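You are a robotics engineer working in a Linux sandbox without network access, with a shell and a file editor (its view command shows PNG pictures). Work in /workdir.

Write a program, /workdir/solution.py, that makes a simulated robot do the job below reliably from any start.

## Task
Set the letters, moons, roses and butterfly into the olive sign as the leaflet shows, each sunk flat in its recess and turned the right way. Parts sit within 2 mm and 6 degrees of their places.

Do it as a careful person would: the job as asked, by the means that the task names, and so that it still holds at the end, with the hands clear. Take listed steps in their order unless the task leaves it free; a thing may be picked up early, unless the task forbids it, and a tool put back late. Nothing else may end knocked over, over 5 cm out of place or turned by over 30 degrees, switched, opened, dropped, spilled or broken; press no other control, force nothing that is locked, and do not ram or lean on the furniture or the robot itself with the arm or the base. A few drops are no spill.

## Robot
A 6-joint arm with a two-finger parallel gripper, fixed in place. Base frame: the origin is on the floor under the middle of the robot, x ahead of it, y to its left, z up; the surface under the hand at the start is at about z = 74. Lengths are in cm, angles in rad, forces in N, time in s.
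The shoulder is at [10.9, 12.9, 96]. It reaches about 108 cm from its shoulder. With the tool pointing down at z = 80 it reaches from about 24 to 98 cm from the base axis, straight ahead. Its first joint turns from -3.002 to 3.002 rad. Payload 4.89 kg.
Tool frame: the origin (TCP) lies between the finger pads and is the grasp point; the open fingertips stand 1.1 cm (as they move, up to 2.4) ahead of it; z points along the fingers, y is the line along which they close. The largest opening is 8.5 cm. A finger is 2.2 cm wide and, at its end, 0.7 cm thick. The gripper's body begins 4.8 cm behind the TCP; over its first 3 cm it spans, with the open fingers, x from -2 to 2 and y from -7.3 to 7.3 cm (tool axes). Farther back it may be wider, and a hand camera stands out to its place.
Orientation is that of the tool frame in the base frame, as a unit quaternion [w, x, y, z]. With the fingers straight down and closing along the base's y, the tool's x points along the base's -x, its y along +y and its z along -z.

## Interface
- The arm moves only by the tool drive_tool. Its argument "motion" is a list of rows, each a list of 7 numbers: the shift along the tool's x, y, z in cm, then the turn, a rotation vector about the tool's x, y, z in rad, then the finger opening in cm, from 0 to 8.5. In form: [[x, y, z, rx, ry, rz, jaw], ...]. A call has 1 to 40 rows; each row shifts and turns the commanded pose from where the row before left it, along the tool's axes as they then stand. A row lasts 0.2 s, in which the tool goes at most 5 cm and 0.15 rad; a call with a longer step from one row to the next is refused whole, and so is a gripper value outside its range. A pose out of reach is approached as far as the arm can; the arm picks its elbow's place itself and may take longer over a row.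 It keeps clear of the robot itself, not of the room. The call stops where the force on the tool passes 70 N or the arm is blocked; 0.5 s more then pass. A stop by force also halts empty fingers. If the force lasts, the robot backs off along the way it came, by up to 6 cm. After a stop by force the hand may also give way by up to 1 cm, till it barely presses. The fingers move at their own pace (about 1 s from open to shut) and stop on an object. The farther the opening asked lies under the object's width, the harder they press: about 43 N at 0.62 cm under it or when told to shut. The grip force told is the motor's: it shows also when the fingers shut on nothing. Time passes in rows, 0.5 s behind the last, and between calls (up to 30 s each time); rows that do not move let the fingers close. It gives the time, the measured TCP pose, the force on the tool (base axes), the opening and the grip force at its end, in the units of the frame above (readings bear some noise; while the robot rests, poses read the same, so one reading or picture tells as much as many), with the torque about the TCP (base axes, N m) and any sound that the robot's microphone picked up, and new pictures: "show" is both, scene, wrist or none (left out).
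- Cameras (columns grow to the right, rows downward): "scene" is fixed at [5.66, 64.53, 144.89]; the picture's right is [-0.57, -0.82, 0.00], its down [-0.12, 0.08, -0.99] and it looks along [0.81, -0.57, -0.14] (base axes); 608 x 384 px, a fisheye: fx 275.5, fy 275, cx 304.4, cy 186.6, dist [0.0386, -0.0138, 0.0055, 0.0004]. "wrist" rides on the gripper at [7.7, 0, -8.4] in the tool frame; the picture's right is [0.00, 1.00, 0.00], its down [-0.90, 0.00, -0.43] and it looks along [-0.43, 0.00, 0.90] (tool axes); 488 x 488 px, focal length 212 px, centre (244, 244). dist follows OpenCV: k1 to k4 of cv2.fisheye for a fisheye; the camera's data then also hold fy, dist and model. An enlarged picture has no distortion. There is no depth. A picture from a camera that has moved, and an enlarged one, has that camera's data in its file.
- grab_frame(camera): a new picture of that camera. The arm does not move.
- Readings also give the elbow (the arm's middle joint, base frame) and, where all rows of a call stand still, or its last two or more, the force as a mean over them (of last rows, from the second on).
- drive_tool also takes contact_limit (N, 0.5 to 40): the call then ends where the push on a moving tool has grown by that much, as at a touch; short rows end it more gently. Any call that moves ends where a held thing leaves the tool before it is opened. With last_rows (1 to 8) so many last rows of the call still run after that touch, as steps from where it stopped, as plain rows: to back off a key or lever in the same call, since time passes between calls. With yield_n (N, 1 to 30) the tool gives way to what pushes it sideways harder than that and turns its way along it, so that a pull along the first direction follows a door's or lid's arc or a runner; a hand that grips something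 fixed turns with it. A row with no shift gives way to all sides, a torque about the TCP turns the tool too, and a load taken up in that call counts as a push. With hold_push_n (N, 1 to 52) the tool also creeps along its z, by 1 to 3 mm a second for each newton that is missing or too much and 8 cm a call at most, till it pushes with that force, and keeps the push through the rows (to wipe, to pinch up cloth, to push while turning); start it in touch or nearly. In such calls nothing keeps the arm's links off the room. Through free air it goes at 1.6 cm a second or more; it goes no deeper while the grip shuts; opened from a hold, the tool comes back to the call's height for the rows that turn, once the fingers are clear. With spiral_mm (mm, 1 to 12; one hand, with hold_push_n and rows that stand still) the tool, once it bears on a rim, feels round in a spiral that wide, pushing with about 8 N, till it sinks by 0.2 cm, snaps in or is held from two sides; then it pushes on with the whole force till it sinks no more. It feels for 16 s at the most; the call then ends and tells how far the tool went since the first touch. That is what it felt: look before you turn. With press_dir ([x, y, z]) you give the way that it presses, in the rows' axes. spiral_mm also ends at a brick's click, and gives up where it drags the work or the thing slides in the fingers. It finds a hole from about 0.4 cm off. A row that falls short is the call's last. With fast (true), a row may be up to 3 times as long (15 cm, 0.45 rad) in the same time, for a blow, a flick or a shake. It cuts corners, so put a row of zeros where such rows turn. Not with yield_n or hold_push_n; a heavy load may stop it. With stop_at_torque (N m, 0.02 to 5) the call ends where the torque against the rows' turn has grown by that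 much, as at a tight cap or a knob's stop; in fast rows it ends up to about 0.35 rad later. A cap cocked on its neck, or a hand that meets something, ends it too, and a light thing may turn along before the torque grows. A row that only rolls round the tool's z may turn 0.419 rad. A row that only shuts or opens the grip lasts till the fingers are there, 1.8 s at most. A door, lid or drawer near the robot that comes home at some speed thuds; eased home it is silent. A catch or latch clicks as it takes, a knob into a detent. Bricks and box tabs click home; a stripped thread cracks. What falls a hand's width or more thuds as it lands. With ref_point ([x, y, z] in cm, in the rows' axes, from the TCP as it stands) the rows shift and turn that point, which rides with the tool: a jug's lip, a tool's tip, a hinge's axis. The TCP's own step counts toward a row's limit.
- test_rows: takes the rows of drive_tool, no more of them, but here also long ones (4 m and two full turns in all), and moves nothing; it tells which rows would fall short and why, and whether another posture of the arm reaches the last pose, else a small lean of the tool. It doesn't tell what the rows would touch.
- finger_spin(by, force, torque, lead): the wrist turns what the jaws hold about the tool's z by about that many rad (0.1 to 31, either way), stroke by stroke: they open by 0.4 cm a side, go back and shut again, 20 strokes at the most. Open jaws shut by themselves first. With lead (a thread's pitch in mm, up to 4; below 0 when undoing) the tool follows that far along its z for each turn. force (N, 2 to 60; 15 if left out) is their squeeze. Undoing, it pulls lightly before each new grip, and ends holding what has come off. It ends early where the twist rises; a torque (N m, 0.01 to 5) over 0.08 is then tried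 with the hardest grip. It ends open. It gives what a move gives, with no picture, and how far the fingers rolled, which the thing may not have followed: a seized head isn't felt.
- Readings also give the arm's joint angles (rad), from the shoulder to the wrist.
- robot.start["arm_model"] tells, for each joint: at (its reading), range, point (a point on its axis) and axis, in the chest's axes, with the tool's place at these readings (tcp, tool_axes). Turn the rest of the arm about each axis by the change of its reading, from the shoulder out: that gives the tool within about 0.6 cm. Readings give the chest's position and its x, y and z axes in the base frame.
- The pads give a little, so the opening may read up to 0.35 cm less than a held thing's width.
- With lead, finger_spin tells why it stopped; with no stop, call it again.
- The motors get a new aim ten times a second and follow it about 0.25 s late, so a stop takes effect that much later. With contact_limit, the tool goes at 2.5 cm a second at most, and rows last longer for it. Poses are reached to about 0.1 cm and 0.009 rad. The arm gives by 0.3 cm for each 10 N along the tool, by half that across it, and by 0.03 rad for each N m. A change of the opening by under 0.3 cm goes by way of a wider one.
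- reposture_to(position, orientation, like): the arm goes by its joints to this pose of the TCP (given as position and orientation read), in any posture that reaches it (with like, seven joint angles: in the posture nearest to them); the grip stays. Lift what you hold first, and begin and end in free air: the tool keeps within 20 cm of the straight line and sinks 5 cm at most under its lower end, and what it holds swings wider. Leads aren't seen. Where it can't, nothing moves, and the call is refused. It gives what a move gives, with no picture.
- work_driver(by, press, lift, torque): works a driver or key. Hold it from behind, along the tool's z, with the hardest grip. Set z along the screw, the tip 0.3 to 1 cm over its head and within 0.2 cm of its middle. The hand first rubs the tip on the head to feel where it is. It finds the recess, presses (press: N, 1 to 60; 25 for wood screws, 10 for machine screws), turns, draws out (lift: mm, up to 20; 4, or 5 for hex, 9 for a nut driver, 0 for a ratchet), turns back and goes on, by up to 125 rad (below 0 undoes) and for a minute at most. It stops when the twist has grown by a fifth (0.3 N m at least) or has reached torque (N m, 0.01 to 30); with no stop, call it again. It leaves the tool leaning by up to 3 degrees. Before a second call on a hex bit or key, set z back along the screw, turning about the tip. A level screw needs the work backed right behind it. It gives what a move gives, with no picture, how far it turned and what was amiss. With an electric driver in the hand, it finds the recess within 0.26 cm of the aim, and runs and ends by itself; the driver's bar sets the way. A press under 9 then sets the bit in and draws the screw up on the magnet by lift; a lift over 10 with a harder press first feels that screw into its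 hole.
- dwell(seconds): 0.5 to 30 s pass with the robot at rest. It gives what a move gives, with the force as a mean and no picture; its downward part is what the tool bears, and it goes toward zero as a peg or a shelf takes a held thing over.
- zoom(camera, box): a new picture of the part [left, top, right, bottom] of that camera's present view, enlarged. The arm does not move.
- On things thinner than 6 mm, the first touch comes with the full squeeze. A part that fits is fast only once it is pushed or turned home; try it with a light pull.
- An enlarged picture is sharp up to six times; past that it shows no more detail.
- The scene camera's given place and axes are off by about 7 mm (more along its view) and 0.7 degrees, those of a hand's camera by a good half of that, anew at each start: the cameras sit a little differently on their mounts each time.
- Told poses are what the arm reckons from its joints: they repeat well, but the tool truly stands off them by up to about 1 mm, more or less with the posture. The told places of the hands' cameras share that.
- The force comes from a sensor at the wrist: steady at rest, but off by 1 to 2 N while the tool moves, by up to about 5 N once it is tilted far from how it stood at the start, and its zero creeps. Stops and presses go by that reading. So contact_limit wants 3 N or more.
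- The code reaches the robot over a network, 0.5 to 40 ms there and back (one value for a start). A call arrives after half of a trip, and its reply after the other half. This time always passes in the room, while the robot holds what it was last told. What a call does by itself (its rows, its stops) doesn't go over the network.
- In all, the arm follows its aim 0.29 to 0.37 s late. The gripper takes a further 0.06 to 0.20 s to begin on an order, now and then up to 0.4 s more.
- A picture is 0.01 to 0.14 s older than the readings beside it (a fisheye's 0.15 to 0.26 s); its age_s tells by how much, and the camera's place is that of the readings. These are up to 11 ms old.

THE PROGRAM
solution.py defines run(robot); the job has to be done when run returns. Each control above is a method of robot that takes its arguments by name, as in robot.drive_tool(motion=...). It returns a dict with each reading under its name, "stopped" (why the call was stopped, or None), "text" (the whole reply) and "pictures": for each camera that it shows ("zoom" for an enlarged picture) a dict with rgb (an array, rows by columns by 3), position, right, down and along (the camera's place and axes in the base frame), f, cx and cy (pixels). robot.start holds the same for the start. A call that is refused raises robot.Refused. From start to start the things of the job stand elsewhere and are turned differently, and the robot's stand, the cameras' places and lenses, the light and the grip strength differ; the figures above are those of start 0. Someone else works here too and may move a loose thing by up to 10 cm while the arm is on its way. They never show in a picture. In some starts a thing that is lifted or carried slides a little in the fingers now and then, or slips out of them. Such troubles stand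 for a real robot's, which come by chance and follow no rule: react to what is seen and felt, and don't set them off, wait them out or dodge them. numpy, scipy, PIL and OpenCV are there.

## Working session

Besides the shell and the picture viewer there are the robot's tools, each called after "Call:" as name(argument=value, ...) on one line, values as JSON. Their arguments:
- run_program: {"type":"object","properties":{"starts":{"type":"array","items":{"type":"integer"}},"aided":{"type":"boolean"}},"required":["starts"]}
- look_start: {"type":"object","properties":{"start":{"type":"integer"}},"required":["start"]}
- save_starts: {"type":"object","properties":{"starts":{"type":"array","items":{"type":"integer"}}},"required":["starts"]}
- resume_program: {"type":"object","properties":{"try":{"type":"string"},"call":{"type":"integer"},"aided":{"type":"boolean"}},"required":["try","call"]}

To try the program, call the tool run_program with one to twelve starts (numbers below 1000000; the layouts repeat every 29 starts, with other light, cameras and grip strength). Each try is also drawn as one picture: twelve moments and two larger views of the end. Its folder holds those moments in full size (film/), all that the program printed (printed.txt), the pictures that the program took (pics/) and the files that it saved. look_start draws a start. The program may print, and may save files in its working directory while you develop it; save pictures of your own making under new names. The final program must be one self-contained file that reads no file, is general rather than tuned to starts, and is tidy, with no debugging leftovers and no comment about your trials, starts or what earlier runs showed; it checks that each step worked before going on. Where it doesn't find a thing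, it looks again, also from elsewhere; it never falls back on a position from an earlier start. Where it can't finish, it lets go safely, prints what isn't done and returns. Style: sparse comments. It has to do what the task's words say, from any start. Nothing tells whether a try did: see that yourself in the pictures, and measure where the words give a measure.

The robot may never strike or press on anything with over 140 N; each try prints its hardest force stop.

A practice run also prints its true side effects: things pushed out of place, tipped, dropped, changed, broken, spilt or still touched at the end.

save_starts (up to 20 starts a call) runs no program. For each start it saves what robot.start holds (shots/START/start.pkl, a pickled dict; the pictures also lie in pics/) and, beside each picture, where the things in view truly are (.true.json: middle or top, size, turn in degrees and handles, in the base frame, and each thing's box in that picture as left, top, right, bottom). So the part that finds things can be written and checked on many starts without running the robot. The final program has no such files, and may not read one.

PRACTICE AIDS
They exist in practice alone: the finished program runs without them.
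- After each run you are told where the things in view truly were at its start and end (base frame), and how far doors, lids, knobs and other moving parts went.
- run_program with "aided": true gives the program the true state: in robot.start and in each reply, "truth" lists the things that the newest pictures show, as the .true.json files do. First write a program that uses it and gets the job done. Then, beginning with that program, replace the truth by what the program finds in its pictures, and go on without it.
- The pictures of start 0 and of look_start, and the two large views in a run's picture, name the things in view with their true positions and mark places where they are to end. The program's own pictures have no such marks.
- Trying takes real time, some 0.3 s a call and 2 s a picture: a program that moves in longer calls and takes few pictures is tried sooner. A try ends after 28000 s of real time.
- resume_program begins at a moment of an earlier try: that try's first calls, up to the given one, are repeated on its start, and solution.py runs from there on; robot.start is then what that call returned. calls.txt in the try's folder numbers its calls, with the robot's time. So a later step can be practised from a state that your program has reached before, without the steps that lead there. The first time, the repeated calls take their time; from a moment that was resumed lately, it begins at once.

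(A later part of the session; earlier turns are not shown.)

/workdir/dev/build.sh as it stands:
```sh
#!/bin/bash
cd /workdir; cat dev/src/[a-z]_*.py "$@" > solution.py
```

```bash
cd /workdir; cat dev/src/g_find.py
```

```text
# ---------------------------------------------------------------- finding parts

# Per family: the body's tint (middle and half-widths), and the way the mark's tint differs from it.
BODY = {"tile": (0.25, -0.04, 0.145, 0.11), "moon": (-0.47, 0.17, 0.38, 0.19),
        "rose": (0.33, 0.3, 0.36, 0.21), "butterfly": (-0.15, 0.5, 0.35, 0.27)}
Edges = namedtuple("Edges", "index points pixels normals clear")
CONTRAST = {"tile": (-1, 0, 0), "moon": (1, 0.5, 0), "rose": (0, 0, 0), "butterfly": (0, 0.2, -0.8)}


class Part:
    """kind is the family's name while the face has not been read."""

    def __init__(self, kind, T, score=0.0, fit=0.0, sided=False, plain=True):
        self.kind, self.pose, self.score, self.fit, self.sided = kind, T, score, fit, sided
        self.shape, self.at = SHAPES[kind], T[:3, 3]
        self.family = self.shape.family
        self.views, self.plain = [], plain

    @property
    def solid(self):
        normals = self.shape.solid[:, :3] @ self.pose[:3, :3].T
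        return np.c_[normals, self.shape.solid[:, 3] - normals @ self.at]


def is_plain(part):
    """Whether a part lies flat and face up where one picture tells its place."""
    by_an_edge = distance(GROUND[2][:-2], part.at) < 0.5 or abs(distance(GROUND[1][:-2], part.at)) < 0.7
    return part.plain and part.sided and tilt(part.pose) < DEG and part.fit > 0.55 and not by_an_edge


def is_known(part):
    return bool(part.views) or is_plain(part)


def most_alike(kind, T, other):
    """Of the poses in which a part looks the same, the one nearest to other."""
    step = inv(T) @ other
    turn = np.arctan2(step[1, 0] - step[0, 1], step[0, 0] + step[1, 1])
    turn = turn if kind in UNDIRECTED else np.pi * (kind in REVERSIBLE and abs(turn) > np.pi / 2)
    return T @ pose(R=rot_z(turn))


def sits(index, part, sign):
    """Whether that is the right part for a recess, flat in it and turned the right way."""
    kind, place = PLACES[index]
    step = inv(sign @ place) @ most_alike(kind, part.pose, sign @ place)
    turn = np.abs(rotvec(step[:3, :3])[2])
    return part.kind == kind and np.linalg.norm(step[:3, 3]) < 0.19 and tilt(step) < 4.5 * DEG and turn < 3.2 * DEG


def likeness(tint, colour):
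    """From 1 at that colour to -1 far from it."""
    return np.clip(2 - 2 * np.linalg.norm((tint[..., 1:] - colour[:2]) / colour[2:], axis=-1), -1, 1)


def morph(image, operation, cells):
    disc = cv2.getStructuringElement(cv2.MORPH_ELLIPSE, (int(cells) | 1,) * 2)
    return cv2.morphologyEx(np.float32(image), operation, disc)


def colour_maps(view, pixels, family, cell):
    """How like the family's body and how like its face each of a grid of pixels is."""
    tint = view.tint(pixels)
    body = likeness(tint, BODY[family])
    if family != "tile":
        return body, morph(body, cv2.MORPH_CLOSE, 2.7 / cell)
    # Where the picture is burnt out, a tile is known by being paler than what surrounds it.
    level = sample(view.rgb, pixels).max(-1)
    paler = morph(sample(view.log, pixels).min(-1), cv2.MORPH_TOPHAT, 4 / cell)
    pale = np.clip(np.minimum(12 * paler - 1.2, 4 - 10 * tint[..., 1]), -0.3, 1)
    body = np.select([level > 250, level > 215], [pale, np.maximum(body, pale)], body)
    body = np.where(tint[..., 0] < np.median(view.log) - 0.75, np.minimum(body, 0), body)
    letter = np.minimum(morph(tint[..., 0], cv2.MORPH_BLACKHAT, 0.75 / cell), 0.5)
    return body, np.where(np.abs(tint[..., 1] - 0.2) < 0.2, np.maximum(body, 2.5 * letter) + letter, body)


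def lowest(shape, T):
    skin = apply(T, shape.skin)
    return skin[skin[:, 2] < skin[:, 2].min() + 0.1]


def resting(shape, T, eye):
    """T slid along the line of sight till the part rests on the ground."""
    feet = lowest(shape, T)
    foot = np.r_[feet[:, :2].mean(0), feet[:, 2].min()]
    slide = onto_ground(foot, eye, 0) - foot
    if foot[2] + slide[2] > FLOOR / 2 > foot[2]:
        deeper = (foot - eye) * (FLOOR - foot[2]) / (foot[2] - eye[2])
        if any(distance(recess, feet + deeper).max() < 0.55 for recess in RECESSES):
            slide = deeper
    return shifted(T, slide)


def height_over_ground(shape, T):
    return (T - resting(shape, T, T[:3, 3] + 99 * UP))[2, 3]


def plausibility(shape, T, seated):
    """A part that leans or lies above the ground needs something that props it."""
    height = height_over_ground(shape, T)
    if abs(height) < 0.25 and settled(shape, T) is not None:
        return 1.0
    level = lowest(shape, T)[:, 2].min() - height
    props = [s for s in GROUND[1:] if -s[-2, 3] > level + 0.3]
    propped = nearest([*props, *FURNITURE, *seated], apply(T, shape.skin)).min() < 0.35
    return 0.9 if propped and height > -0.25 else 0.6


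def settled(shape, T):
    """T set exactly flat or on its edge where it is nearly so, else None."""
    up = T[2, :3]
    if shape.round and abs(up[2]) < 0.7:
        side = unit(up * (1, 1, 0))
    else:
        side = np.sign(up) * (np.abs(up) == np.abs(up).max())
    if side @ up < np.cos(7 * DEG):
        return None
    return pose(T[:3, 3], rot(turn_onto(T[:3, :3] @ side, UP)) @ T[:3, :3])


def silhouettes(view, seed, shape, slope, reach, count):
    """The poses at one tilt whose outlines best cover the part's colour near seed."""
    cell, sight = 0.125, unit(view.eye - seed)
    across = unit(np.cross(view.pose[:3, 1], sight))
    axes = np.array([across, np.cross(sight, across)])
    half = int(np.linalg.norm(shape.half) / cell) + 2
    span = np.arange(-half - int(reach / cell), half + int(reach / cell) + 1) * cell
    pixels = view.project(seed + grid(span, span)[:, ::-1] @ axes).reshape(len(span), len(span), 2)
    body, face = colour_maps(view, pixels, shape.family, cell)
    maps = np.float32([body, face - body]) * view.inside(pixels)

    turns = np.arange(0, 360, 360 / max(1, round(36 * np.sin(slope) ** 0.7))) * DEG
    spins = [0] if shape.round else np.arange(0, 180, 90 if slope > 80 * DEG else 15 if slope else 7.5) * DEG
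    turns, spins = grid(turns, spins).T
    R = rot_z(turns) @ rot((slope, 0, 0)) @ rot_z(spins - turns * (slope < 80 * DEG))
    R[R[:, :, 2] @ sight < 0] *= (1, -1, -1)
    inner = shape.outline * (1 - 0.25 / shape.half[:2])
    corners = np.vstack([at_height(inner, HALF), at_height(shape.outline, HALF), at_height(shape.outline, -HALF)])
    height = ground_level(seed) + np.max(corners @ R[:, 2].T, 0)
    away = (view.eye[2] - height) / sight[2]
    corners = corners @ R.swapaxes(1, 2)
    flat = corners @ axes.T * (np.linalg.norm(view.eye - seed) / (away[:, None] - corners @ sight))[..., None]
    masks = np.zeros((len(R), 2, 2 * half + 1, 2 * half + 1), np.float32)
    for mask, points in zip(masks, np.int32(16 * (flat / cell + half))):
        cv2.fillConvexPoly(mask[0], cv2.convexHull(points), 1, shift=4)
        cv2.fillConvexPoly(mask[1], cv2.convexHull(points[:len(inner)]), 1, shift=4)
    windows = np.lib.stride_tricks.sliding_window_view(maps, masks.shape[1:]).reshape(-1, masks[0].size)
    scores = masks.reshape(len(R), -1) @ np.float32(windows).T * cell ** 2
    shifts = grid(span[half:-half], span[half:-half])[scores.argmax(1), ::-1]
    scores, found = scores.max(1), []
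    while len(found) < count and scores.max() > 0.5:
        k = scores.argmax()
        ray = seed + shifts[k] @ axes - view.eye
        T = pose(view.eye + ray * (height[k] - view.eye[2]) / ray[2], R[k])
        found.append((scores[k], resting(shape, T, view.eye)))
        scores[np.abs(np.sum(R * R[k], 1))[:, 2 * shape.round:].min(1) > np.cos(25 * DEG)] = 0
    return found


def part_edges(view, shape, T, reach, blockers):
    """Matches a part's edges; their points are in its frame, and clear runs from 0 to 1."""
    seen, sign = shape.seen_edges(apply(inv(T), view.eye[None])[0])
    seen = np.flatnonzero(seen)
    points, tangents = apply(T, shape.edges[0][seen]), (shape.edges[1] * sign[:, None])[seen] @ T[:3, :3].T
    sort = shape.edges[5][seen, None]
    if blockers and distance(GROUND[2][:-2], T[:3, 3]) < -1:
        # A part in a recess ends, to the eye, at the recess's rim.
        points[:, 2] = np.maximum(points[:, 2], -0.15)

    def strength(pixels):
        tint = view.tint(pixels)
        step = fall(tint) * view.blur
        alike = likeness(tint, BODY[shape.family])
        outline = np.linalg.norm(step * (1, 2, 3), axis=-1) * np.exp(0.5 * fall(alike, int(2.5 * view.blur)))
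        mark = np.maximum(step @ CONTRAST[shape.family], 0) / 3
        return np.log1p(np.select([sort == OUTLINE, sort == MARK], [outline, mark], np.abs(step[..., 0])) / 0.04)

    pixels, normals, rating = find_edges(view, points, tangents, reach, strength)
    clear = np.expm1(rating) ** 2 / (np.expm1(rating) ** 2 + 1)
    keep = view.inside(view.project(points), 3) & in_sight(view, points, blockers)
    return Edges(*(a[keep] for a in (seen, apply(inv(T), points), pixels, normals, clear)))


def edge_misfit(view, T, edges):
    """Distances in cm between the matched edges and those of the part at poses T."""
    off = np.sum((view.project(apply(T, edges.points)) - edges.pixels) * edges.normals, -1)
    return off / view.scale(T.reshape(-1, 4, 4)[0, :3, 3])


def align(views, shape, T, reach, spread, centre=0.0, blockers=SCREENS):
    """One round of matching edges and moving the part onto them."""
    found = [part_edges(view, shape, T, reach, blockers) for view in views]
    weights = np.hstack([e.clear * np.where(shape.edges[5][e.index] == CREASE, 0.6, 1) for e in found])

    def misfit(x):
        moved = nudged(T, x)
        return weights * np.hstack([edge_misfit(v, moved, e) for v, e in zip(views, found)])

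    return nudged(T, least_squares(misfit, spread, 0.01 + reach / 6, centre, rounds=3))


def align_resting(views, shape, T, reaches):
    for reach in reaches:
        level = settled(shape, T)
        T, give = (T, 0.2) if level is None else (level, 1e-4)
        if len(views) == 1:
            T = resting(shape, T, views[0].eye)
        height = height_over_ground(shape, T)
        drop, leeway = (-height, 0.03) if abs(height) < 0.25 or len(views) == 1 else (0, 0.5)
        if leeway > 0.1:
            give = 0.2
        T = align(views, shape, T, reach, (0.5, 0.5, leeway, give, give, 0.2), (0, 0, drop, 0, 0, 0))
    return T


def agreement(views, shape, T, blockers=SCREENS):
    """Length of the part's edges that the pictures bear out, and its share of the whole."""
    borne, whole = 0.0, 1e-6
    for view in views:
        edges = part_edges(view, shape, T, 0.15, blockers)
        length = shape.edges[4][edges.index] * np.where(shape.edges[5][edges.index] == CREASE, 0.5, 1)
        slack = 0.05 + 0.4 / view.scale(T[:3, 3])
        borne += np.sum(length * edges.clear * np.exp(-(edge_misfit(view, T, edges) / slack) ** 2))
        whole += length.sum()
    return (borne - 0.4 * whole) / len(views), borne / whole


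def shows_petals(view, T):
    """Whether the face has rings on it: it then changes more outward than round about."""
    span = np.arange(-0.95, 0.96, 0.025)
    xy = grid(span, span).reshape(len(span), len(span), 2)
    shade = sample(view.log, view.project(apply(T, at_height(xy, HALF + 0.2))))[..., 1]
    slope = np.dstack(np.gradient(cv2.GaussianBlur(shade, (0, 0), 1) - cv2.GaussianBlur(shade, (0, 0), 5)))
    ring = np.abs(np.linalg.norm(xy, axis=-1) - 0.6) < 0.3
    outward, around = (np.abs(np.sum(slope * unit(d), -1))[ring].mean() for d in (xy, xy[..., ::-1] * (1, -1)))
    return outward > 1.45 * around


def without_shading(values, spots, degree):
    """Values at the spots, less the polynomial of that degree that fits them best."""
    powers = [(i, j) for i in range(degree + 1) for j in range(degree + 1 - i)]
    basis = np.linalg.qr(np.prod(spots[:, None] ** powers, -1))[0]
    return values - values @ basis @ basis.T


def read_face(views, family, T):
    """The kind and the pose that the mark on the face tells, and whether the face's side is known."""
    shape, best, upright = SHAPES[family], (0.6, None, None), (0.45, None)
    slips, degree = ((0, -0.05, 0.05, -0.1, 0.1), 2) if family == "tile" else ([0], 0)
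    x, y, turn = grid(slips, slips, np.arange(0, 360, 5 if shape.round else 180) * DEG).T
    tries = pose(np.c_[x, y, 0 * x], rot_z(turn))
    marked = [kind for kind, other in SHAPES.items() if other.family == family and other.pattern.any()]
    for view in views:
        facing = unit(view.eye - T[:3, 3]) @ T[:3, 2]
        side = T if facing > 0 else T @ FLIP
        if abs(facing) < 0.3:
            continue
        pixels = view.project(apply(side @ tries, at_height(shape.spots, HALF + RELIEF / 2)))
        seen = view.tint(pixels) @ CONTRAST[family]
        if family == "rose":
            sharp = view.scale(T[:3, 3]) > 25 and np.median(sample(view.rgb, pixels[0])[:, 1]) < 240
            face = shows_petals(view, side) if sharp else side[2, 2] > 0
            upright = max(upright, (abs(facing), side if face else side @ FLIP), key=lambda b: b[0])
        elif without_shading(seen[0], shape.spots, 1).std() < 0.12:
            upright = max(upright, (abs(facing), side @ FLIP), key=lambda b: b[0])
        if marked and seen[0].std() > 0.04:
            patterns = np.array([SHAPES[kind].pattern for kind in marked])
            patterns, seen = (unit(without_shading(a, shape.spots, degree)) for a in (patterns, seen))
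            for kind, match in zip(marked, patterns @ seen.T):
                best = max(best, (match.max(), kind, side @ tries[match.argmax()]), key=lambda b: b[0])
    if best[1]:
        return best[1], best[2], True
    return family, T if upright[1] is None else upright[1], upright[1] is not None


def is_vacant(point, seated):
    return nearest(FURNITURE, point) > 0.4 and (point[2] > 1.3 or nearest([s[:-2] for s in seated], point) > -0.3)


def examine(views, seed, family, seated=(), reach=1.3):
    """The part of that family near seed that fits the pictures best, or None."""
    shape, best = SHAPES[family], None
    for slope in np.array([0, 90, 30, 45, 18, 60, 75]) * DEG:
        for view in views[:1] + views[1:][-1:]:
            for cover, T in silhouettes(view, seed, shape, slope, reach, 1 if shape.round and not slope else 2):
                T = align_resting([view], shape, T, (0.3, 0.25))
                if len(views) > 1:
                    ray = (view.eye - T[:3, 3]) / (view.eye - T[:3, 3])[2]
                    T = max((shifted(T, lift * ray) for lift in (0, -1.1, -0.4, 0.35, 0.7, 1.05, 1.4)),
                            key=lambda T: agreement(views, shape, T)[0] + plausibility(shape, T, seated))
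                T = align_resting(views, shape, T, (0.3, 0.2)[len(views) == 1:])
                kind, T, sided = read_face(views, family, T)
                T = align_resting(views, SHAPES[kind], T, (0.25, 0.15, 0.1, 0.1))
                score, fit = agreement(views, SHAPES[kind], T)
                score = (score + 0.4 * cover) * plausibility(shape, T, seated)
                if (best is None or score > best.score) and is_vacant(T[:3, 3], seated):
                    best = Part(kind, T, score, fit, sided)
    return best if best and best.fit > (0.35 if best.shape.pattern.any() else 0.5) else None


def colour_spots(view, seated):
    """Where the picture shows a part's colour: rows of (strength, family, point), strongest first."""
    scale = view.scale(view.cast(view.size / 2, MAT))
    step = max(1, int(scale / 6))
    pixels = np.dstack(np.meshgrid(*(np.arange(0.0, n, step) for n in view.size)))
    cell, spots = step / scale, []
    for family in BODY:
        alike = np.maximum(colour_maps(view, pixels, family, cell)[1], 0)
        share = cv2.GaussianBlur(morph(alike, cv2.MORPH_OPEN, 0.25 / cell), (0, 0), 0.9 / cell)
        peaks = (share >= morph(share, cv2.MORPH_DILATE, 2.4 / cell)) & (share > 0.1)
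        for strength, pixel in zip(share[peaks], pixels[peaks]):
            point = onto_ground(view.cast(pixel, MAT), view.eye, 0.9)
            if distance(WORKTOP, point) < 0 and in_sight(view, point[None], FURNITURE)[0] and is_vacant(point, seated):
                spots.append((strength, family, point))
    return sorted(spots, key=lambda spot: -spot[0])


def parts_in(view, seated):
    """The loose parts that a picture shows whole."""
    found = []
    for _, family, point in colour_spots(view, seated):
        if all(np.linalg.norm(point - p.at) > 1.9 or p.family != family for p in found):
            part = examine([view], point, family, seated)
            if part and view.shows(part):
                found = merged(found, part)
    return found


def merged(parts, new):
    """The parts with the new one among them, unless a better one is in its place."""
    rivals = [p for p in parts if np.linalg.norm(p.at - new.at) < 2]
    return parts if any(p.score > new.score for p in rivals) else [p for p in parts if p not in rivals] + [new]
```

```bash
cd /workdir; cat dev/src/h_grasp.py; cat dev/t46.py dev/t47.py dev/t48.py dev/t49.py dev/t37.py; ls runs | tail -40
```

```text
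# ---------------------------------------------------------------- grasping

HOVER, RELEASE = 4.5, 0.7
CAMERA = np.array([7.7, 0, -8.4])

# in_part: the tool's pose in the part's frame; goal: where the part is taken; direct: goal is its recess.
Grasp = namedtuple("Grasp", "cost in_part width opening goal direct", defaults=(None, False))


def pinches(shape, leans, slides, depths=()):
    """Grasps across a part's sides: tool poses in its frame, widths, leans and the shares held."""
    turns = np.arange(0, 360, 15 if shape.round else 90) * DEG
    turn, lean, slide, depth = grid(turns, np.array(leans) * DEG, slides, depths or [0]).T
    if not depths:
        # The fingertips stay above the sign's face when the part is in its recess.
        depth = (HALF + FLOOR - 0.12 - 1.1 * np.abs(np.sin(lean)) + slide * np.sin(lean)) / np.cos(lean)
    R = rot_z(turn) @ rot(np.outer(lean, (0, 1, 0))) @ DOWN
    width = 2 * (np.full(len(R), shape.half[0]) if shape.round else np.abs(R[:, :, 1]) @ shape.half)
    tools = pose(slide[:, None] * R[:, :, 0] + (depth - fingertip(width))[:, None] * R[:, :, 2], R)
    u, w = grid(np.linspace(-1, 1, 9) * (0.4 if shape.round else 1.3), np.linspace(-0.55, 0.55, 12)).T
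    x = np.outer(np.sin(lean), w) - np.outer(np.cos(lean), u) - slide[:, None]
    z = -np.outer(np.sin(lean), u) - np.outer(np.cos(lean), w) - depth[:, None]
    on_pad = ((np.abs(x) < 1.1) & (z < 0)).reshape(-1, 9, 12)
    held = on_pad.all(1).mean(1) - 0.1 if shape.round else on_pad.mean((1, 2))
    return tools, width, lean, held


def leeway(arm, tools, width, opening, others):
    """Clearance to spare on the way to these tool poses and at them; negative where they won't do."""
    spare = np.full(len(tools), 1.0)
    for gap, back in ((width, 0), (opening, 0), (opening, 1.2), (opening, 2.6), (opening, HOVER)):
        left = spare > -0.3
        T = backed(tools[left], back)
        ground, things, bulk = arm.room(T, gap, others)
        spare[left] = np.min([spare[left], 8 * (ground - 0.08), things - 0.1, bulk - 0.25, arm.posture(T)[0] - 0.8], 0)
    return spare


def near(solids, point):
    return [s for s in solids if distance(s, point) < 9]


def goal_for(index, in_part):
    """The part's pose in its recess; one that has no right way round is turned to suit the hand."""
    kind, place = PLACES[index]
    if kind in UNDIRECTED:
        return place @ pose(R=rot_z(-90 * DEG - np.arctan2(in_part[1, 0], in_part[0, 0])))
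    return place


def free_spots(arm, part, others):
    """Level places with room around them, the nearest first."""
    spots = np.array([(x, y, ground_level(np.array([x, y, 0.0])))
                      for x, y in grid(np.arange(-27, 28, 3), np.arange(-30, 15, 3))])
    room = np.minimum(nearest([GROUND[2], *FURNITURE, *others], spots + UP), np.abs(distance(GROUND[1][:-2], spots)) + 1)
    spare = arm.posture(pose(spots + 3 * UP, DOWN))[0]
    cost = 0.04 * np.linalg.norm(spots - part.at, axis=1) - np.minimum(room, 6.5) - 0.3 * np.minimum(spare, 10)
    return spots[np.argsort(cost)[:3]]


def resting_place(arm, part, grasp, attitudes, others, spots):
    """The best pose to let the part go in, from its allowed attitudes; with its cost."""
    spot, yaw, attitude = grid(range(len(spots)), range(0, 360, 30), range(len(attitudes))).astype(int).T
    R = rot_z(yaw * DEG) @ attitudes[attitude]
    goals = pose(spots[spot] - np.outer(np.min(part.shape.skin @ R[:, 2].T, 0), UP), R)
    tools = goals @ grasp.in_part
    lean = np.pi - tilt(tools)
    turn = np.abs(arm.posture(tools)[1] - arm.posture(part.pose @ grasp.in_part)[1])
    cost = 2 * tilt(goals) ** 2 + 2 * lean ** 2 + 0.1 * turn + 0.1 * spot
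    order = [k for k in np.argsort(cost) if lean[k] < 57 * DEG][:60]
    good = leeway(arm, tools[order], grasp.width, grasp.opening, others) > 0
    return (goals[order[good.argmax()]], cost[order[good.argmax()]]) if good.any() else None


def ranked(arm, part, others, failed, candidates, skews=((0, 0),)):
    """The grasps among the candidates that the hand has reach and room for, the best first.

    A skew rolls the hand about its fingertips and turns it about the upright, off the part's sides.
    """
    possible = (candidates[3] > 0.25) & (tilt(part.pose @ candidates[0]) > 115 * DEG)
    pick, skew = grid(np.flatnonzero(possible), range(len(skews))).astype(int).T
    square, width, lean, held = (column[pick] for column in candidates)
    roll, turn = np.array(skews)[skew].T * DEG
    tip = pose(np.outer(fingertip(width), UP))
    tools = pose(part.at, rot_z(turn) @ part.pose[:3, :3]) @ square @ tip @ pose(R=rot(np.outer(roll, (1, 0, 0)))) @ inv(tip)
    in_part = inv(part.pose) @ tools
    corners = np.vstack([at_height(part.shape.outline, z) for z in (HALF, -HALF)])
    span = np.ceil(10 * np.abs(apply(inv(in_part), corners)[..., 1]).max(1) - 0.01) / 5
    slant = np.pi - tilt(tools)
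    spare, yaw, _ = arm.posture(tools)
    sight = unit(apply(backed(tools, HOVER), CAMERA[None])[:, 0] - part.at)
    cost = (1.5 * np.abs(lean) + 2 * slant ** 2 + 3 * np.maximum(0.7 - held, 0) + 2 * np.maximum(0.75 - sight[:, 2], 0)
            + 0.1 * np.abs(yaw - arm.posture(arm.tool)[1]) + 0.1 * width + 4 * np.abs(roll) + 2 * np.abs(turn)
            + 0.2 * np.abs(np.sum(square[:, :3, 3] * square[:, :3, 0], 1)))
    for T in failed:
        cost += (np.linalg.norm(tools[:, :3, 3] - T[:3, 3], axis=1) < 2.5) * (tools[:, :3, 1] @ T[:3, 1] > 0.85)
    usable = (slant < 52 * DEG) & (spare > 0.8) & (nearest(GROUND, apply(tools, finger_points(3.0)[::5])).min(1) > 0)
    grasps = []
    for size in np.unique(span):
        some = np.flatnonzero(usable & (span == size))
        some = some[np.argsort(cost[some])[:2500]]
        for extra, penalty in ((1.8, 0), (0.9, 0.4)):
            for first in range(0, len(some), 100):
                batch = some[first:first + 100]
                spare = leeway(arm, tools[batch], size, size + extra, others)
                grasps += [Grasp(cost[k] + penalty + (1 - s) ** 2, in_part[k], width[k], size + extra)
                           for k, s in zip(batch, spare) if s > 0]
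                if np.sum(spare > 0.3) > 30:
                    break
    return sorted(grasps, key=lambda grasp: grasp.cost)


def plan_grasp(arm, part, index, others, failed):
    """A grasp that takes the part straight to its recess, else one that lays it somewhere handier."""
    around = near(others, part.at)
    if index is not None and part.kind == PLACES[index][0] and tilt(part.pose) < 60 * DEG:
        for grasp in ranked(arm, part, around, failed, pinches(part.shape, (0, 7, -7, 14, -14), (0, 0.4, -0.4)))[:40]:
            goal = goal_for(index, grasp.in_part)
            tool, beside = goal @ grasp.in_part, near(others, goal[:3, 3])
            if arm.posture(tool)[0] > 1.5 and leeway(arm, tool[None], grasp.width, grasp.width + RELEASE, beside) > 0:
                return grasp._replace(goal=goal, direct=True)
    spots, plans, leans = free_spots(arm, part, others), [], range(-140, 141, 10)
    # A square grasp lays the part face up, or from its face onto its edge; a skew one only carries it.
    slopes = np.array([0, 15, -15, 28, -28, 40, -40] + [90, -90, 102, -102] * bool(tilt(part.pose) > 110 * DEG)) * DEG
    skews = grid((0, 9, -9, 18, -18), [0] if part.shape.round else (0, 9, -9, 18, -18))
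    for options in ((pinches(part.shape, leans, (0, 0.4, -0.4, 0.8, -0.8), (-0.2, 0, 0.2, 0.45, 0.7)),),
                    (pinches(part.shape, range(-180, 180, 10), (0, 0.5, -0.5), (-0.2, 0.1, 0.45)), skews)):
        for grasp in ranked(arm, part, around, failed, *options)[:200]:
            attitudes = part.pose[None, :3, :3] if options[1:] else rot(np.outer(slopes, grasp.in_part[:3, 1]))
            found = len(plans) < 12 and resting_place(arm, part, grasp, attitudes, others, spots)
            if found:
                plans.append(grasp._replace(cost=grasp.cost + found[1], goal=found[0]))
        if plans:
            return min(plans, key=lambda grasp: grasp.cost)
    return None


def touches(arm, part, others):
    """Tool poses with the shut fingertips on the part's top, the best first."""
    skin = apply(part.pose, part.shape.skin)
    top = skin[skin[:, 2] > skin[:, 2].max() - 0.6]
    random, limits = np.random.default_rng(0), np.array([4, 1.05, 1.05, 1, 1])
    x = random.uniform(-limits, limits, (3000, 5))
    for spread in (0.12, 0.06, 0.03, 0):
        R = tool_axes(x[:, 0], at_height(x[:, 1:3], 0))
        tips = finger_points(0) @ R.swapaxes(1, 2)
        low = tips[..., 2:] < tips[..., 2:].min(1, keepdims=True) + 0.15
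        lean, off = np.linalg.norm(x[:, 1:3], axis=1), np.minimum(np.linalg.norm(x[:, 3:], axis=1), 1)
        spots = top.mean(0) + 0.6 * off[:, None] * (top[np.argmax(x[:, 3:] @ top[:, :2].T, 1)] - top.mean(0))
        tools = pose(spots - np.sum(tips * low, 1) / low.sum(1), R)
        spare = np.minimum(leeway(arm, tools, 0, 0, others), 10 * (1.05 - lean))
        best = np.argsort(0.3 * lean + 0.1 * off - spare)[:150]
        x = np.vstack([x[best], *(x[best] + random.normal(0, spread, (8, 150, 5)) * (2, 1, 1, 3, 3))])
    return tools[best[spare[best] > 0]]


def plan_drag(arm, part, others):
    """A touch on the part's top, and a way along which to draw it into the open."""
    tools, skin = touches(arm, part, others), apply(part.pose, part.shape.skin)
    walls = [s[:-2] for s in GROUND[1:] if -s[-2, 3] > skin[:, 2].min() + 0.3] + FURNITURE + others
    ways = at_height(np.vstack([circle(4, 16), circle(7, 16)]), 0)
    room = nearest(walls, part.at + ways * np.linspace(0, 1, 5)[:, None, None])
    gain = np.minimum(room[-1], 9) + 0.5 * np.minimum(arm.posture(pose(part.at + ways + 3 * UP, DOWN))[0], 8)
    plans = []
    for k in np.argsort(-gain):
        if len(tools) and room[1:, k].min() > min(room[0, k] - 0.1, 2.1) and len(plans) < 12:
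            good = np.min([leeway(arm, shifted(tools, share * ways[k]), 0, 0, others) for share in (0.3, 0.6, 1)], 0) > 0
            if good.any():
                plans.append((tools[good.argmax()], ways[k]))
                if plan_grasp(arm, Part(part.kind, shifted(part.pose, ways[k])), None, others, []):
                    return plans[-1]
    return plans[0] if plans else None


def pose_in_hand(view, shape, expected, trusted):
    """The held part's pose in the tool's frame, and how well it fits the picture."""
    view = copy.copy(view)
    view.pose = inv(view.tool) @ view.pose
    spin = 0.2 if shape.round and shape.pattern.any() else 0.01

    def fitted(T, spread):
        for reach in (0.3, 0.2, 0.1, 0.1):
            back = np.r_[expected[:3, 3] - T[:3, 3], rotvec(expected[:3, :3] @ T[:3, :3].T)]
            T = align([view], shape, T, reach, spread, back, ())
        return (*agreement([view], shape, T, ()), T)

    score, fit, T = fitted(expected, (0.2, 0.1, trusted, 0.003, 0.01, 0.01))
    starts = [(0, 0, 0)] if fit > 0.8 else grid((-0.45, 0, 0.45), (0, 0.45), (-0.25, 0, 0.25))
    slid = max((fitted(nudged(expected, np.array([x, 0, z, 0, pitch, 0])), (0.6, 0.1, 0.4, 0.003, 0.3, spin))
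                for x, z, pitch in starts), key=lambda r: r[0])
    return (slid[2], slid[1]) if slid[1] > fit + 0.06 else (T, fit)


from lv import *
for run in sorted(glob.glob('/workdir/runs/01[68]_*')):
    L=runlog(run.split('/')[-1])
    if len(L['views'])<4: continue
    vs=[getview(L,k) for k in range(4)]; b0=vs[0].told@inv(vs[0].pose)
    b,c,m=calibrate(vs,b0,np.eye(4)); d=inv(b0)@b
    print(run[-12:],'f',round(vs[0].f),'m %.2f'%m,'bench',d[:3,3].round(2),round(rotvec(d[:3,:3])[2]/DEG,1),'z %.2f'%L['bench'][2,3],'corr',c[:3,3].round(2),(rotvec(c[:3,:3])/DEG).round(1),'| run',L['corr'][:3,3].round(2),(rotvec(L['corr'][:3,:3])/DEG).round(1))
from lv import *
ims=[]
for run in sys.argv[1:]:
    L=runlog(run); vs=[getview(L,k) for k in range(4)]; b0=vs[0].told@inv(vs[0].pose)
    b,c,m=calibrate(vs,b0,np.eye(4))
    for v in vs:
        v.pose=inv(b)@v.told@c; im=v.rgb[...,::-1].copy(); p,q,n=recess_edges(v,.3,range(20)); a=v.project(p); r=np.sum((q-a)*n,-1)
        for x,y in zip(a,a+8*r[:,None]*n): cv2.line(im,tuple(np.int32(x+.5)),tuple(np.int32(y+.5)),(0,0,255),1); cv2.circle(im,tuple(np.int32(x+.5)),1,(255,255,0),-1)
        ims.append(im)
cv2.imwrite('m1.png',np.vstack([np.hstack(ims[i:i+4]) for i in range(0,len(ims),4)]))
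from lv import *
import json
def picture(f):
    d=json.load(open(f.replace('.png','.json'))); d['rgb']=cv2.imread(f)[...,::-1].copy(); return d
if __name__=='__main__':
    fs=sorted(glob.glob('/workdir/runs/018_start136/pics/*wrist.png'))[:9]; ims=[]
    for f in fs:
        v=View(picture(f),pose((0,0,76.5)),np.eye(4)); s,T=spot_sign(v); print(f[-14:],round(s,2),T[:2,3].round(1))
        green, yellow = v.log[..., 1] - v.log[..., 0], v.log[..., 1] - v.log[..., 2]; light = v.log.max(2)
        warm = (light > np.median(light)) & (yellow - green > np.percentile(yellow - green, 60))
        print('   warm',np.median(green[warm]).round(2),np.median(yellow[warm]).round(2))
        ims.append(v.rgb[...,::-1])
    cv2.imwrite('m1.png',np.vstack([np.hstack(ims[i:i+4]) for i in (0,4)]))
from lv import *
signs=pickle.load(open('signs.pkl','rb')); print(type(signs), str(signs)[:200])
for s in range(29):
    st=pickle.load(open(f'/workdir/shots/{s}/start.pkl','rb')); e=signs[s]
    e=np.array(e,float).ravel(); p=np.array(st['position']); b=np.array([6,0.])
    T=pose((e[0],e[1],76.5),rot_z((e[2] if abs(e[2])>7 or e[2]==0 else e[2]/DEG)*DEG)); bb=apply(inv(T),np.array([[6,0,96.]]))[0]; hb=apply(inv(T),p[None])[0]
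    az=lambda q:np.arctan2(q[1]-b[1],q[0]-b[0])/DEG
    sc,S=spot_sign(View(st['pictures']['wrist'],pose((0,0,76.5)),np.eye(4)))
    print(s,'hand r %.0f z %.0f az %.0f | sign r %.0f az %.0f daz %.0f'%(np.hypot(*(p[:2]-b)),p[2],az(p),np.hypot(*(e[:2]-b)),az(e),az(e)-az(p)),'base',bb[:2].round(),'hand',hb[:2].round(),'score %.2f err %.1f'%(sc,np.hypot(*(S[:2,3]-e[:2]))))
from t36 import *
def load(name):
    L=runlog(name); r=R(); r.start=L['start']; arm=Arm(r); arm.bench=L['bench']; return arm
if __name__=='__main__':
    arm=load('015_start13'); print(arm.base)
    p=Part('C',pose((-24.1,34.6,-1.85),rot_z(-45*DEG)))
    skin=apply(p.pose,p.shape.skin); top=p.at+.65*UP
    yaw, toward, lean = grid(range(0, 360, 15), range(0, 360, 15), (24,30,36,42,48,54,60)).T * DEG
    Rr = tool_axes(yaw, lean[:, None] * np.c_[np.cos(toward), np.sin(toward), 0 * toward])
    tips = finger_points(0) @ Rr.swapaxes(1, 2); low = tips[..., 2:] < tips[..., 2:].min(1, keepdims=True) + 0.15
    tools = pose(top - np.sum(tips * low, 1) / low.sum(1), Rr); sp=leeway(arm,tools,0,0,[])
    print((sp>0).sum(),[(round(yaw[k]/DEG),round(toward[k]/DEG),round(lean[k]/DEG),round(sp[k],1)) for k in np.argsort(-sp+.1*lean)[:8]])
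    rng=np.random.default_rng(0)
    for kind in ('R','full','butterfly','rose'):
      for at in ((-12,-21),(24,5),(-28,25)):
        p=Part(kind,pose((*at,0),rot_z(rng.uniform(0,7))@DOWN)); out=f'{kind} {at}:'
        for _ in range(4):
            p=Part(kind,resting(p.shape,p.pose,p.at+99*UP)); g=plan_grasp(arm,p,next(i for i,(k,_) in enumerate(PLACES) if k==kind),[],[])
            if g is None: out+=' NONE'; break
            out+=f' [{tier(p,g)} slant {180-tilt(p.pose@g.in_part)/DEG:.0f}->{180-tilt(g.goal@g.in_part)/DEG:.0f} tilt {tilt(g.goal)/DEG:.0f}]'
            if g.direct: break
            t=tilt(g.goal)/DEG; want=(0 if t<60 else 90 if t<120 else 180); z=g.goal[:3,2]; ax=unit(np.cross(UP,z))
            p=Part(kind,pose(g.goal[:3,3],rot(ax*(want-t)*DEG)@g.goal[:3,:3]))
        print(out)
010_start8
011_start0
012_start0
012_start1
012_start15
012_start24
013_start0
013_start15
013_start8
014_start15
014_start8
015_start0
015_start13
015_start17
015_start23
016_start116
016_start117
016_start118
016_start119
016_start120
016_start121
016_start122
016_start123
016_start124
016_start125
016_start126
016_start127
017_start0
018_start119
018_start128
018_start129
018_start130
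018_start131
018_start132
018_start133
018_start134
018_start135
018_start136
018_start137
018_start138
```

```bash
cd /workdir; dev/build.sh; cat dev/lv.py dev/sub.py; cd dev; python t46.py; ls ../shots | head -50; ls ../shots/0 ../shots/0/pics; head -c 900 ../shots/0/pics/*wrist.true.json
```

```text
from ds import *
def runlog(name):
    L=pickle.load(open(glob.glob(f'/workdir/runs/{name}*/log.pkl')[0],'rb'))
    return L
def getview(L,k):
    d=L['views'][k]; v=unpack(d); v.white=d['white']; v.told=d['told']; v.clear=np.float32(np.unpackbits(d['clear'])[:488*488].reshape(488,488)); v.d=d
    return v
def show(L,ks,out='/workdir/dev/m1.png',cols=4,scale=1,raw=False,last=False):
    ims=[]
    for k in ks:
        v=getview(L,k); ps=[Part(a,T,0,f) for a,T,f in v.d['parts']]
        im=draw(v,[] if raw else ps[-1:] if last else ps); cv2.putText(im,f"{k} {v.d['tag'][:44]}",(4,16),0,.55,(255,255,255),3); cv2.putText(im,f"{k} {v.d['tag'][:44]}",(4,16),0,.55,(0,0,0),1)
        if not raw: cv2.drawContours(im,cv2.findContours(np.uint8(v.clear<.5),0,1)[0],-1,(0,255,255),1)
        ims.append(im)
    mont(ims,out,cols,scale)
if __name__=='__main__':
    L=runlog(sys.argv[1]); ks=[]
    for a in sys.argv[2:]:
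        if a[0].isdigit(): ks+=list(range(int(a.split('-')[0]),int(a.split('-')[-1])+1))
    ks=[k for k in ks if k<len(L['views'])]
    cols=4 if len(ks)<=12 else 6 if len(ks)<=24 else 8
    show(L,ks,cols=cols,scale={4:.85,6:.62,8:.48}[cols],raw='raw' in sys.argv,last='last' in sys.argv)
def sub(f,*pairs):
    f=f if '/' in f else __import__('glob').glob(f'/workdir/dev/src/{f}_*.py')[0]
    s=open(f).read()
    for a,b in pairs:
        assert a in s,(f,a); s=s.replace(a,b)
    open(f,'w').write(s)
def between(f,a,b,new):
    f=f if '/' in f else __import__('glob').glob(f'/workdir/dev/src/{f}_*.py')[0]
    s=open(f).read(); i=s.index(a); j=s.index(b,i) if b else len(s)
    open(f,'w').write(s[:i]+new+s[j:])
016_start116 f 436 m 0.95 bench [-0.85  0.54 -0.  ] 0.1 z 76.48 corr [ 0.03  0.2  -0.15] [0.1 0.2 0. ] | run [ 0.03  0.19 -0.13] [0.1 0.2 0. ]
016_start117 f 435 m 0.96 bench [0.73 0.54 0.  ] -0.0 z 76.50 corr [0.09 0.02 0.06] [-0.2 -0.3  0.2] | run [0.09 0.02 0.06] [-0.2 -0.3  0.2]
016_start118 f 440 m 0.96 bench [-0.61  0.43  0.  ] -0.1 z 76.44 corr [-0.11  0.12 -0.34] [-0.7 -0.2  0.1] | run [-0.11  0.09 -0.29] [-0.7 -0.2  0.1]
016_start119 f 435 m 0.97 bench [-0.01  0.66  0.  ] -0.2 z 76.50 corr [-0.    0.29  0.94] [-0.4 -0.3 -0. ] | run [-0.    0.29  0.94] [-0.4 -0.3 -0. ]
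016_start120 f 436 m 0.98 bench [ 0.12  0.77 -0.  ] -0.0 z 76.50 corr [ 0.01  0.01 -0.25] [-0.5  0.5  0.3] | run [ 0.01  0.01 -0.25] [-0.5  0.5  0.3]
016_start121 f 436 m 0.93 bench [-0.16 -0.13  0.  ] -0.0 z 76.44 corr [-0.1  -0.24  0.64] [-0.2  0.2  0.3] | run [-0.1  -0.27  0.7 ] [-0.2  0.2  0.3]
016_start122 f 440 m 0.94 bench [-0.04  0.36 -0.  ] -0.1 z 76.48 corr [ 0.08  0.04 -0.13] [ 0.  -0.5  0.2] | run [ 0.08  0.03 -0.11] [ 0.  -0.5  0.2]
016_start123 f 436 m 0.96 bench [0.01 0.04 0.  ] -0.1 z 76.39 corr [-0.06  0.01  0.2 ] [ 0.1 -0.2  0. ] | run [-0.06 -0.04  0.3 ] [ 0.1 -0.2  0. ]
016_start124 f 442 m 0.98 bench [-0.13  1.29  0.  ] -0.0 z 76.45 corr [-0.4   0.07  0.48] [-0.2 -0.2 -0. ] | run [-0.4   0.05  0.52] [-0.2 -0.2 -0. ]
016_start125 f 436 m 0.94 bench [ 0.42 -0.09 -0.  ] -0.0 z 76.52 corr [-0.26 -0.16  0.43] [-0.2 -0.1  0.2] | run [-0.26 -0.15  0.41] [-0.2 -0.1  0.2]
016_start126 f 438 m 0.96 bench [ 0.55 -0.06  0.  ] 0.0 z 76.50 corr [-0.15  0.3   0.76] [ 0.6 -0.   0.4] | run [-0.15  0.3   0.76] [ 0.6 -0.   0.4]
016_start127 f 440 m 0.97 bench [0.25 0.75 0.  ] 0.0 z 76.42 corr [-0.05  0.15 -0.28] [ 0.3  0.2 -0.3] | run [-0.05  0.11 -0.2 ] [ 0.3  0.2 -0.3]
018_start119 f 435 m 0.97 bench [-0.02  0.65  0.  ] -0.2 z 76.47 corr [-0.    0.29  0.93] [-0.4 -0.3 -0. ] | run [-0.    0.28  0.96] [-0.4 -0.3 -0. ]
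018_start128 f 438 m 0.25 bench [ 0.8   0.51 -0.  ] 0.0 z 76.50 corr [-0.21  0.16 -0.36] [-0.5  0.1  0.3] | run [-0.27  0.54 -0.3 ] [-0.8 -0.3 -0.1]
018_start129 f 435 m 0.95 bench [-0.62  0.29 -0.  ] 0.1 z 76.50 corr [-0.03  0.14 -0.56] [ 0.   0.  -0.5] | run [-0.03  0.14 -0.56] [ 0.   0.  -0.5]
018_start130 f 436 m 0.94 bench [-0.41  0.07 -0.  ] 0.1 z 76.38 corr [-0.53 -0.42 -0.19] [ 0.1  0.6 -0.3] | run [-0.53 -0.47 -0.09] [ 0.1  0.6 -0.3]
018_start131 f 436 m 0.98 bench [-0.8   1.08  0.  ] -0.0 z 76.44 corr [ 0.04  0.16 -0.72] [-0.2  0.3  0. ] | run [ 0.04  0.13 -0.67] [-0.2  0.3  0. ]
018_start132 f 438 m 0.95 bench [-0.22 -0.82  0.  ] -0.1 z 76.47 corr [ 0.19 -0.4   0.73] [ 0.  -0.4  0.2] | run [ 0.19 -0.41  0.76] [ 0.  -0.4  0.2]
018_start133 f 438 m 0.96 bench [ 0.8   0.97 -0.  ] -0.0 z 76.48 corr [-0.09  0.01 -0.36] [ 0.2 -0.  -0. ] | run [-0.09 -0.   -0.34] [ 0.2  0.  -0. ]
018_start134 f 440 m 0.98 bench [-0.5  -0.35  0.  ] 0.0 z 76.53 corr [ 0.03 -0.02  0.41] [ 0.6  0.1 -0.3] | run [ 0.03 -0.01  0.38] [ 0.6  0.1 -0.3]
018_start135 f 440 m 0.97 bench [-0.05  1.08  0.  ] 0.1 z 76.47 corr [0.36 0.12 0.31] [-0.2  0.3  0.2] | run [0.36 0.11 0.34] [-0.2  0.3  0.2]
018_start137 f 436 m 0.59 bench [ 0.45  0.04 -0.  ] 0.2 z 76.47 corr [ 0.23 -0.26 -0.26] [-0.1 -0.1 -0.1] | run [ 0.23 -0.28 -0.23] [-0.1 -0.1 -0.1]
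018_start138 f 442 m 0.97 bench [-0.37  0.08  0.  ] 0.1 z 76.48 corr [-0.07 -0.33  0.83] [-0.   0.1 -0.3] | run [-0.07 -0.34  0.85] [-0.   0.1 -0.3]
0
1
10
11
12
13
14
15
16
17
18
19
2
20
21
22
23
24
25
26
27
28
3
4
5
6
7
8
9
../shots/0:
pics
start.pkl

../shots/0/pics:
000_scene.json
000_scene.png
000_scene.true.json
000_wrist.json
000_wrist.png
000_wrist.true.json
{"time_s": 0.0, "things": [{"name": "letter f tile", "centre": [50.1, -13.6, 74.6], "size": [2.6, 3.0, 1.3], "yaw": -13.0, "tilt": 0, "foot_top_z": [74.0, 75.3], "box": [184, 146, 203, 165]}, {"name": "letter a tile", "centre": [78.0, -17.5, 75.7], "size": [2.6, 3.0, 1.3], "yaw": 108.0, "tilt": 0, "foot_top_z": [75.1, 76.4], "box": [180, 275, 197, 290]}, {"name": "letter e tile", "centre": [62.9, 40.8, 75.7], "size": [2.6, 3.0, 1.3], "yaw": 176.0, "tilt": 0, "foot_top_z": [75.1, 76.4], "box": [450, 214, 474, 229]}, {"name": "letter r tile", "centre": [51.0, 41.3, 74.6], "size": [2.6, 3.0, 1.3], "yaw": 82.0, "tilt": 0, "foot_top_z": [74.0, 75.3], "box": [473, 150, 488, 169]}, {"name": "letter i tile", "centre": [78.1, 30.3, 75.7], "size": [2.6, 3.0, 1.3], "yaw": -58.0, "tilt": 0, "foot_top_z": [75.1, 76.4], "box": [381, 274, 398, 290]}, {"name": "letter e tile", "centre": [67.3, -3.7, 75.
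```

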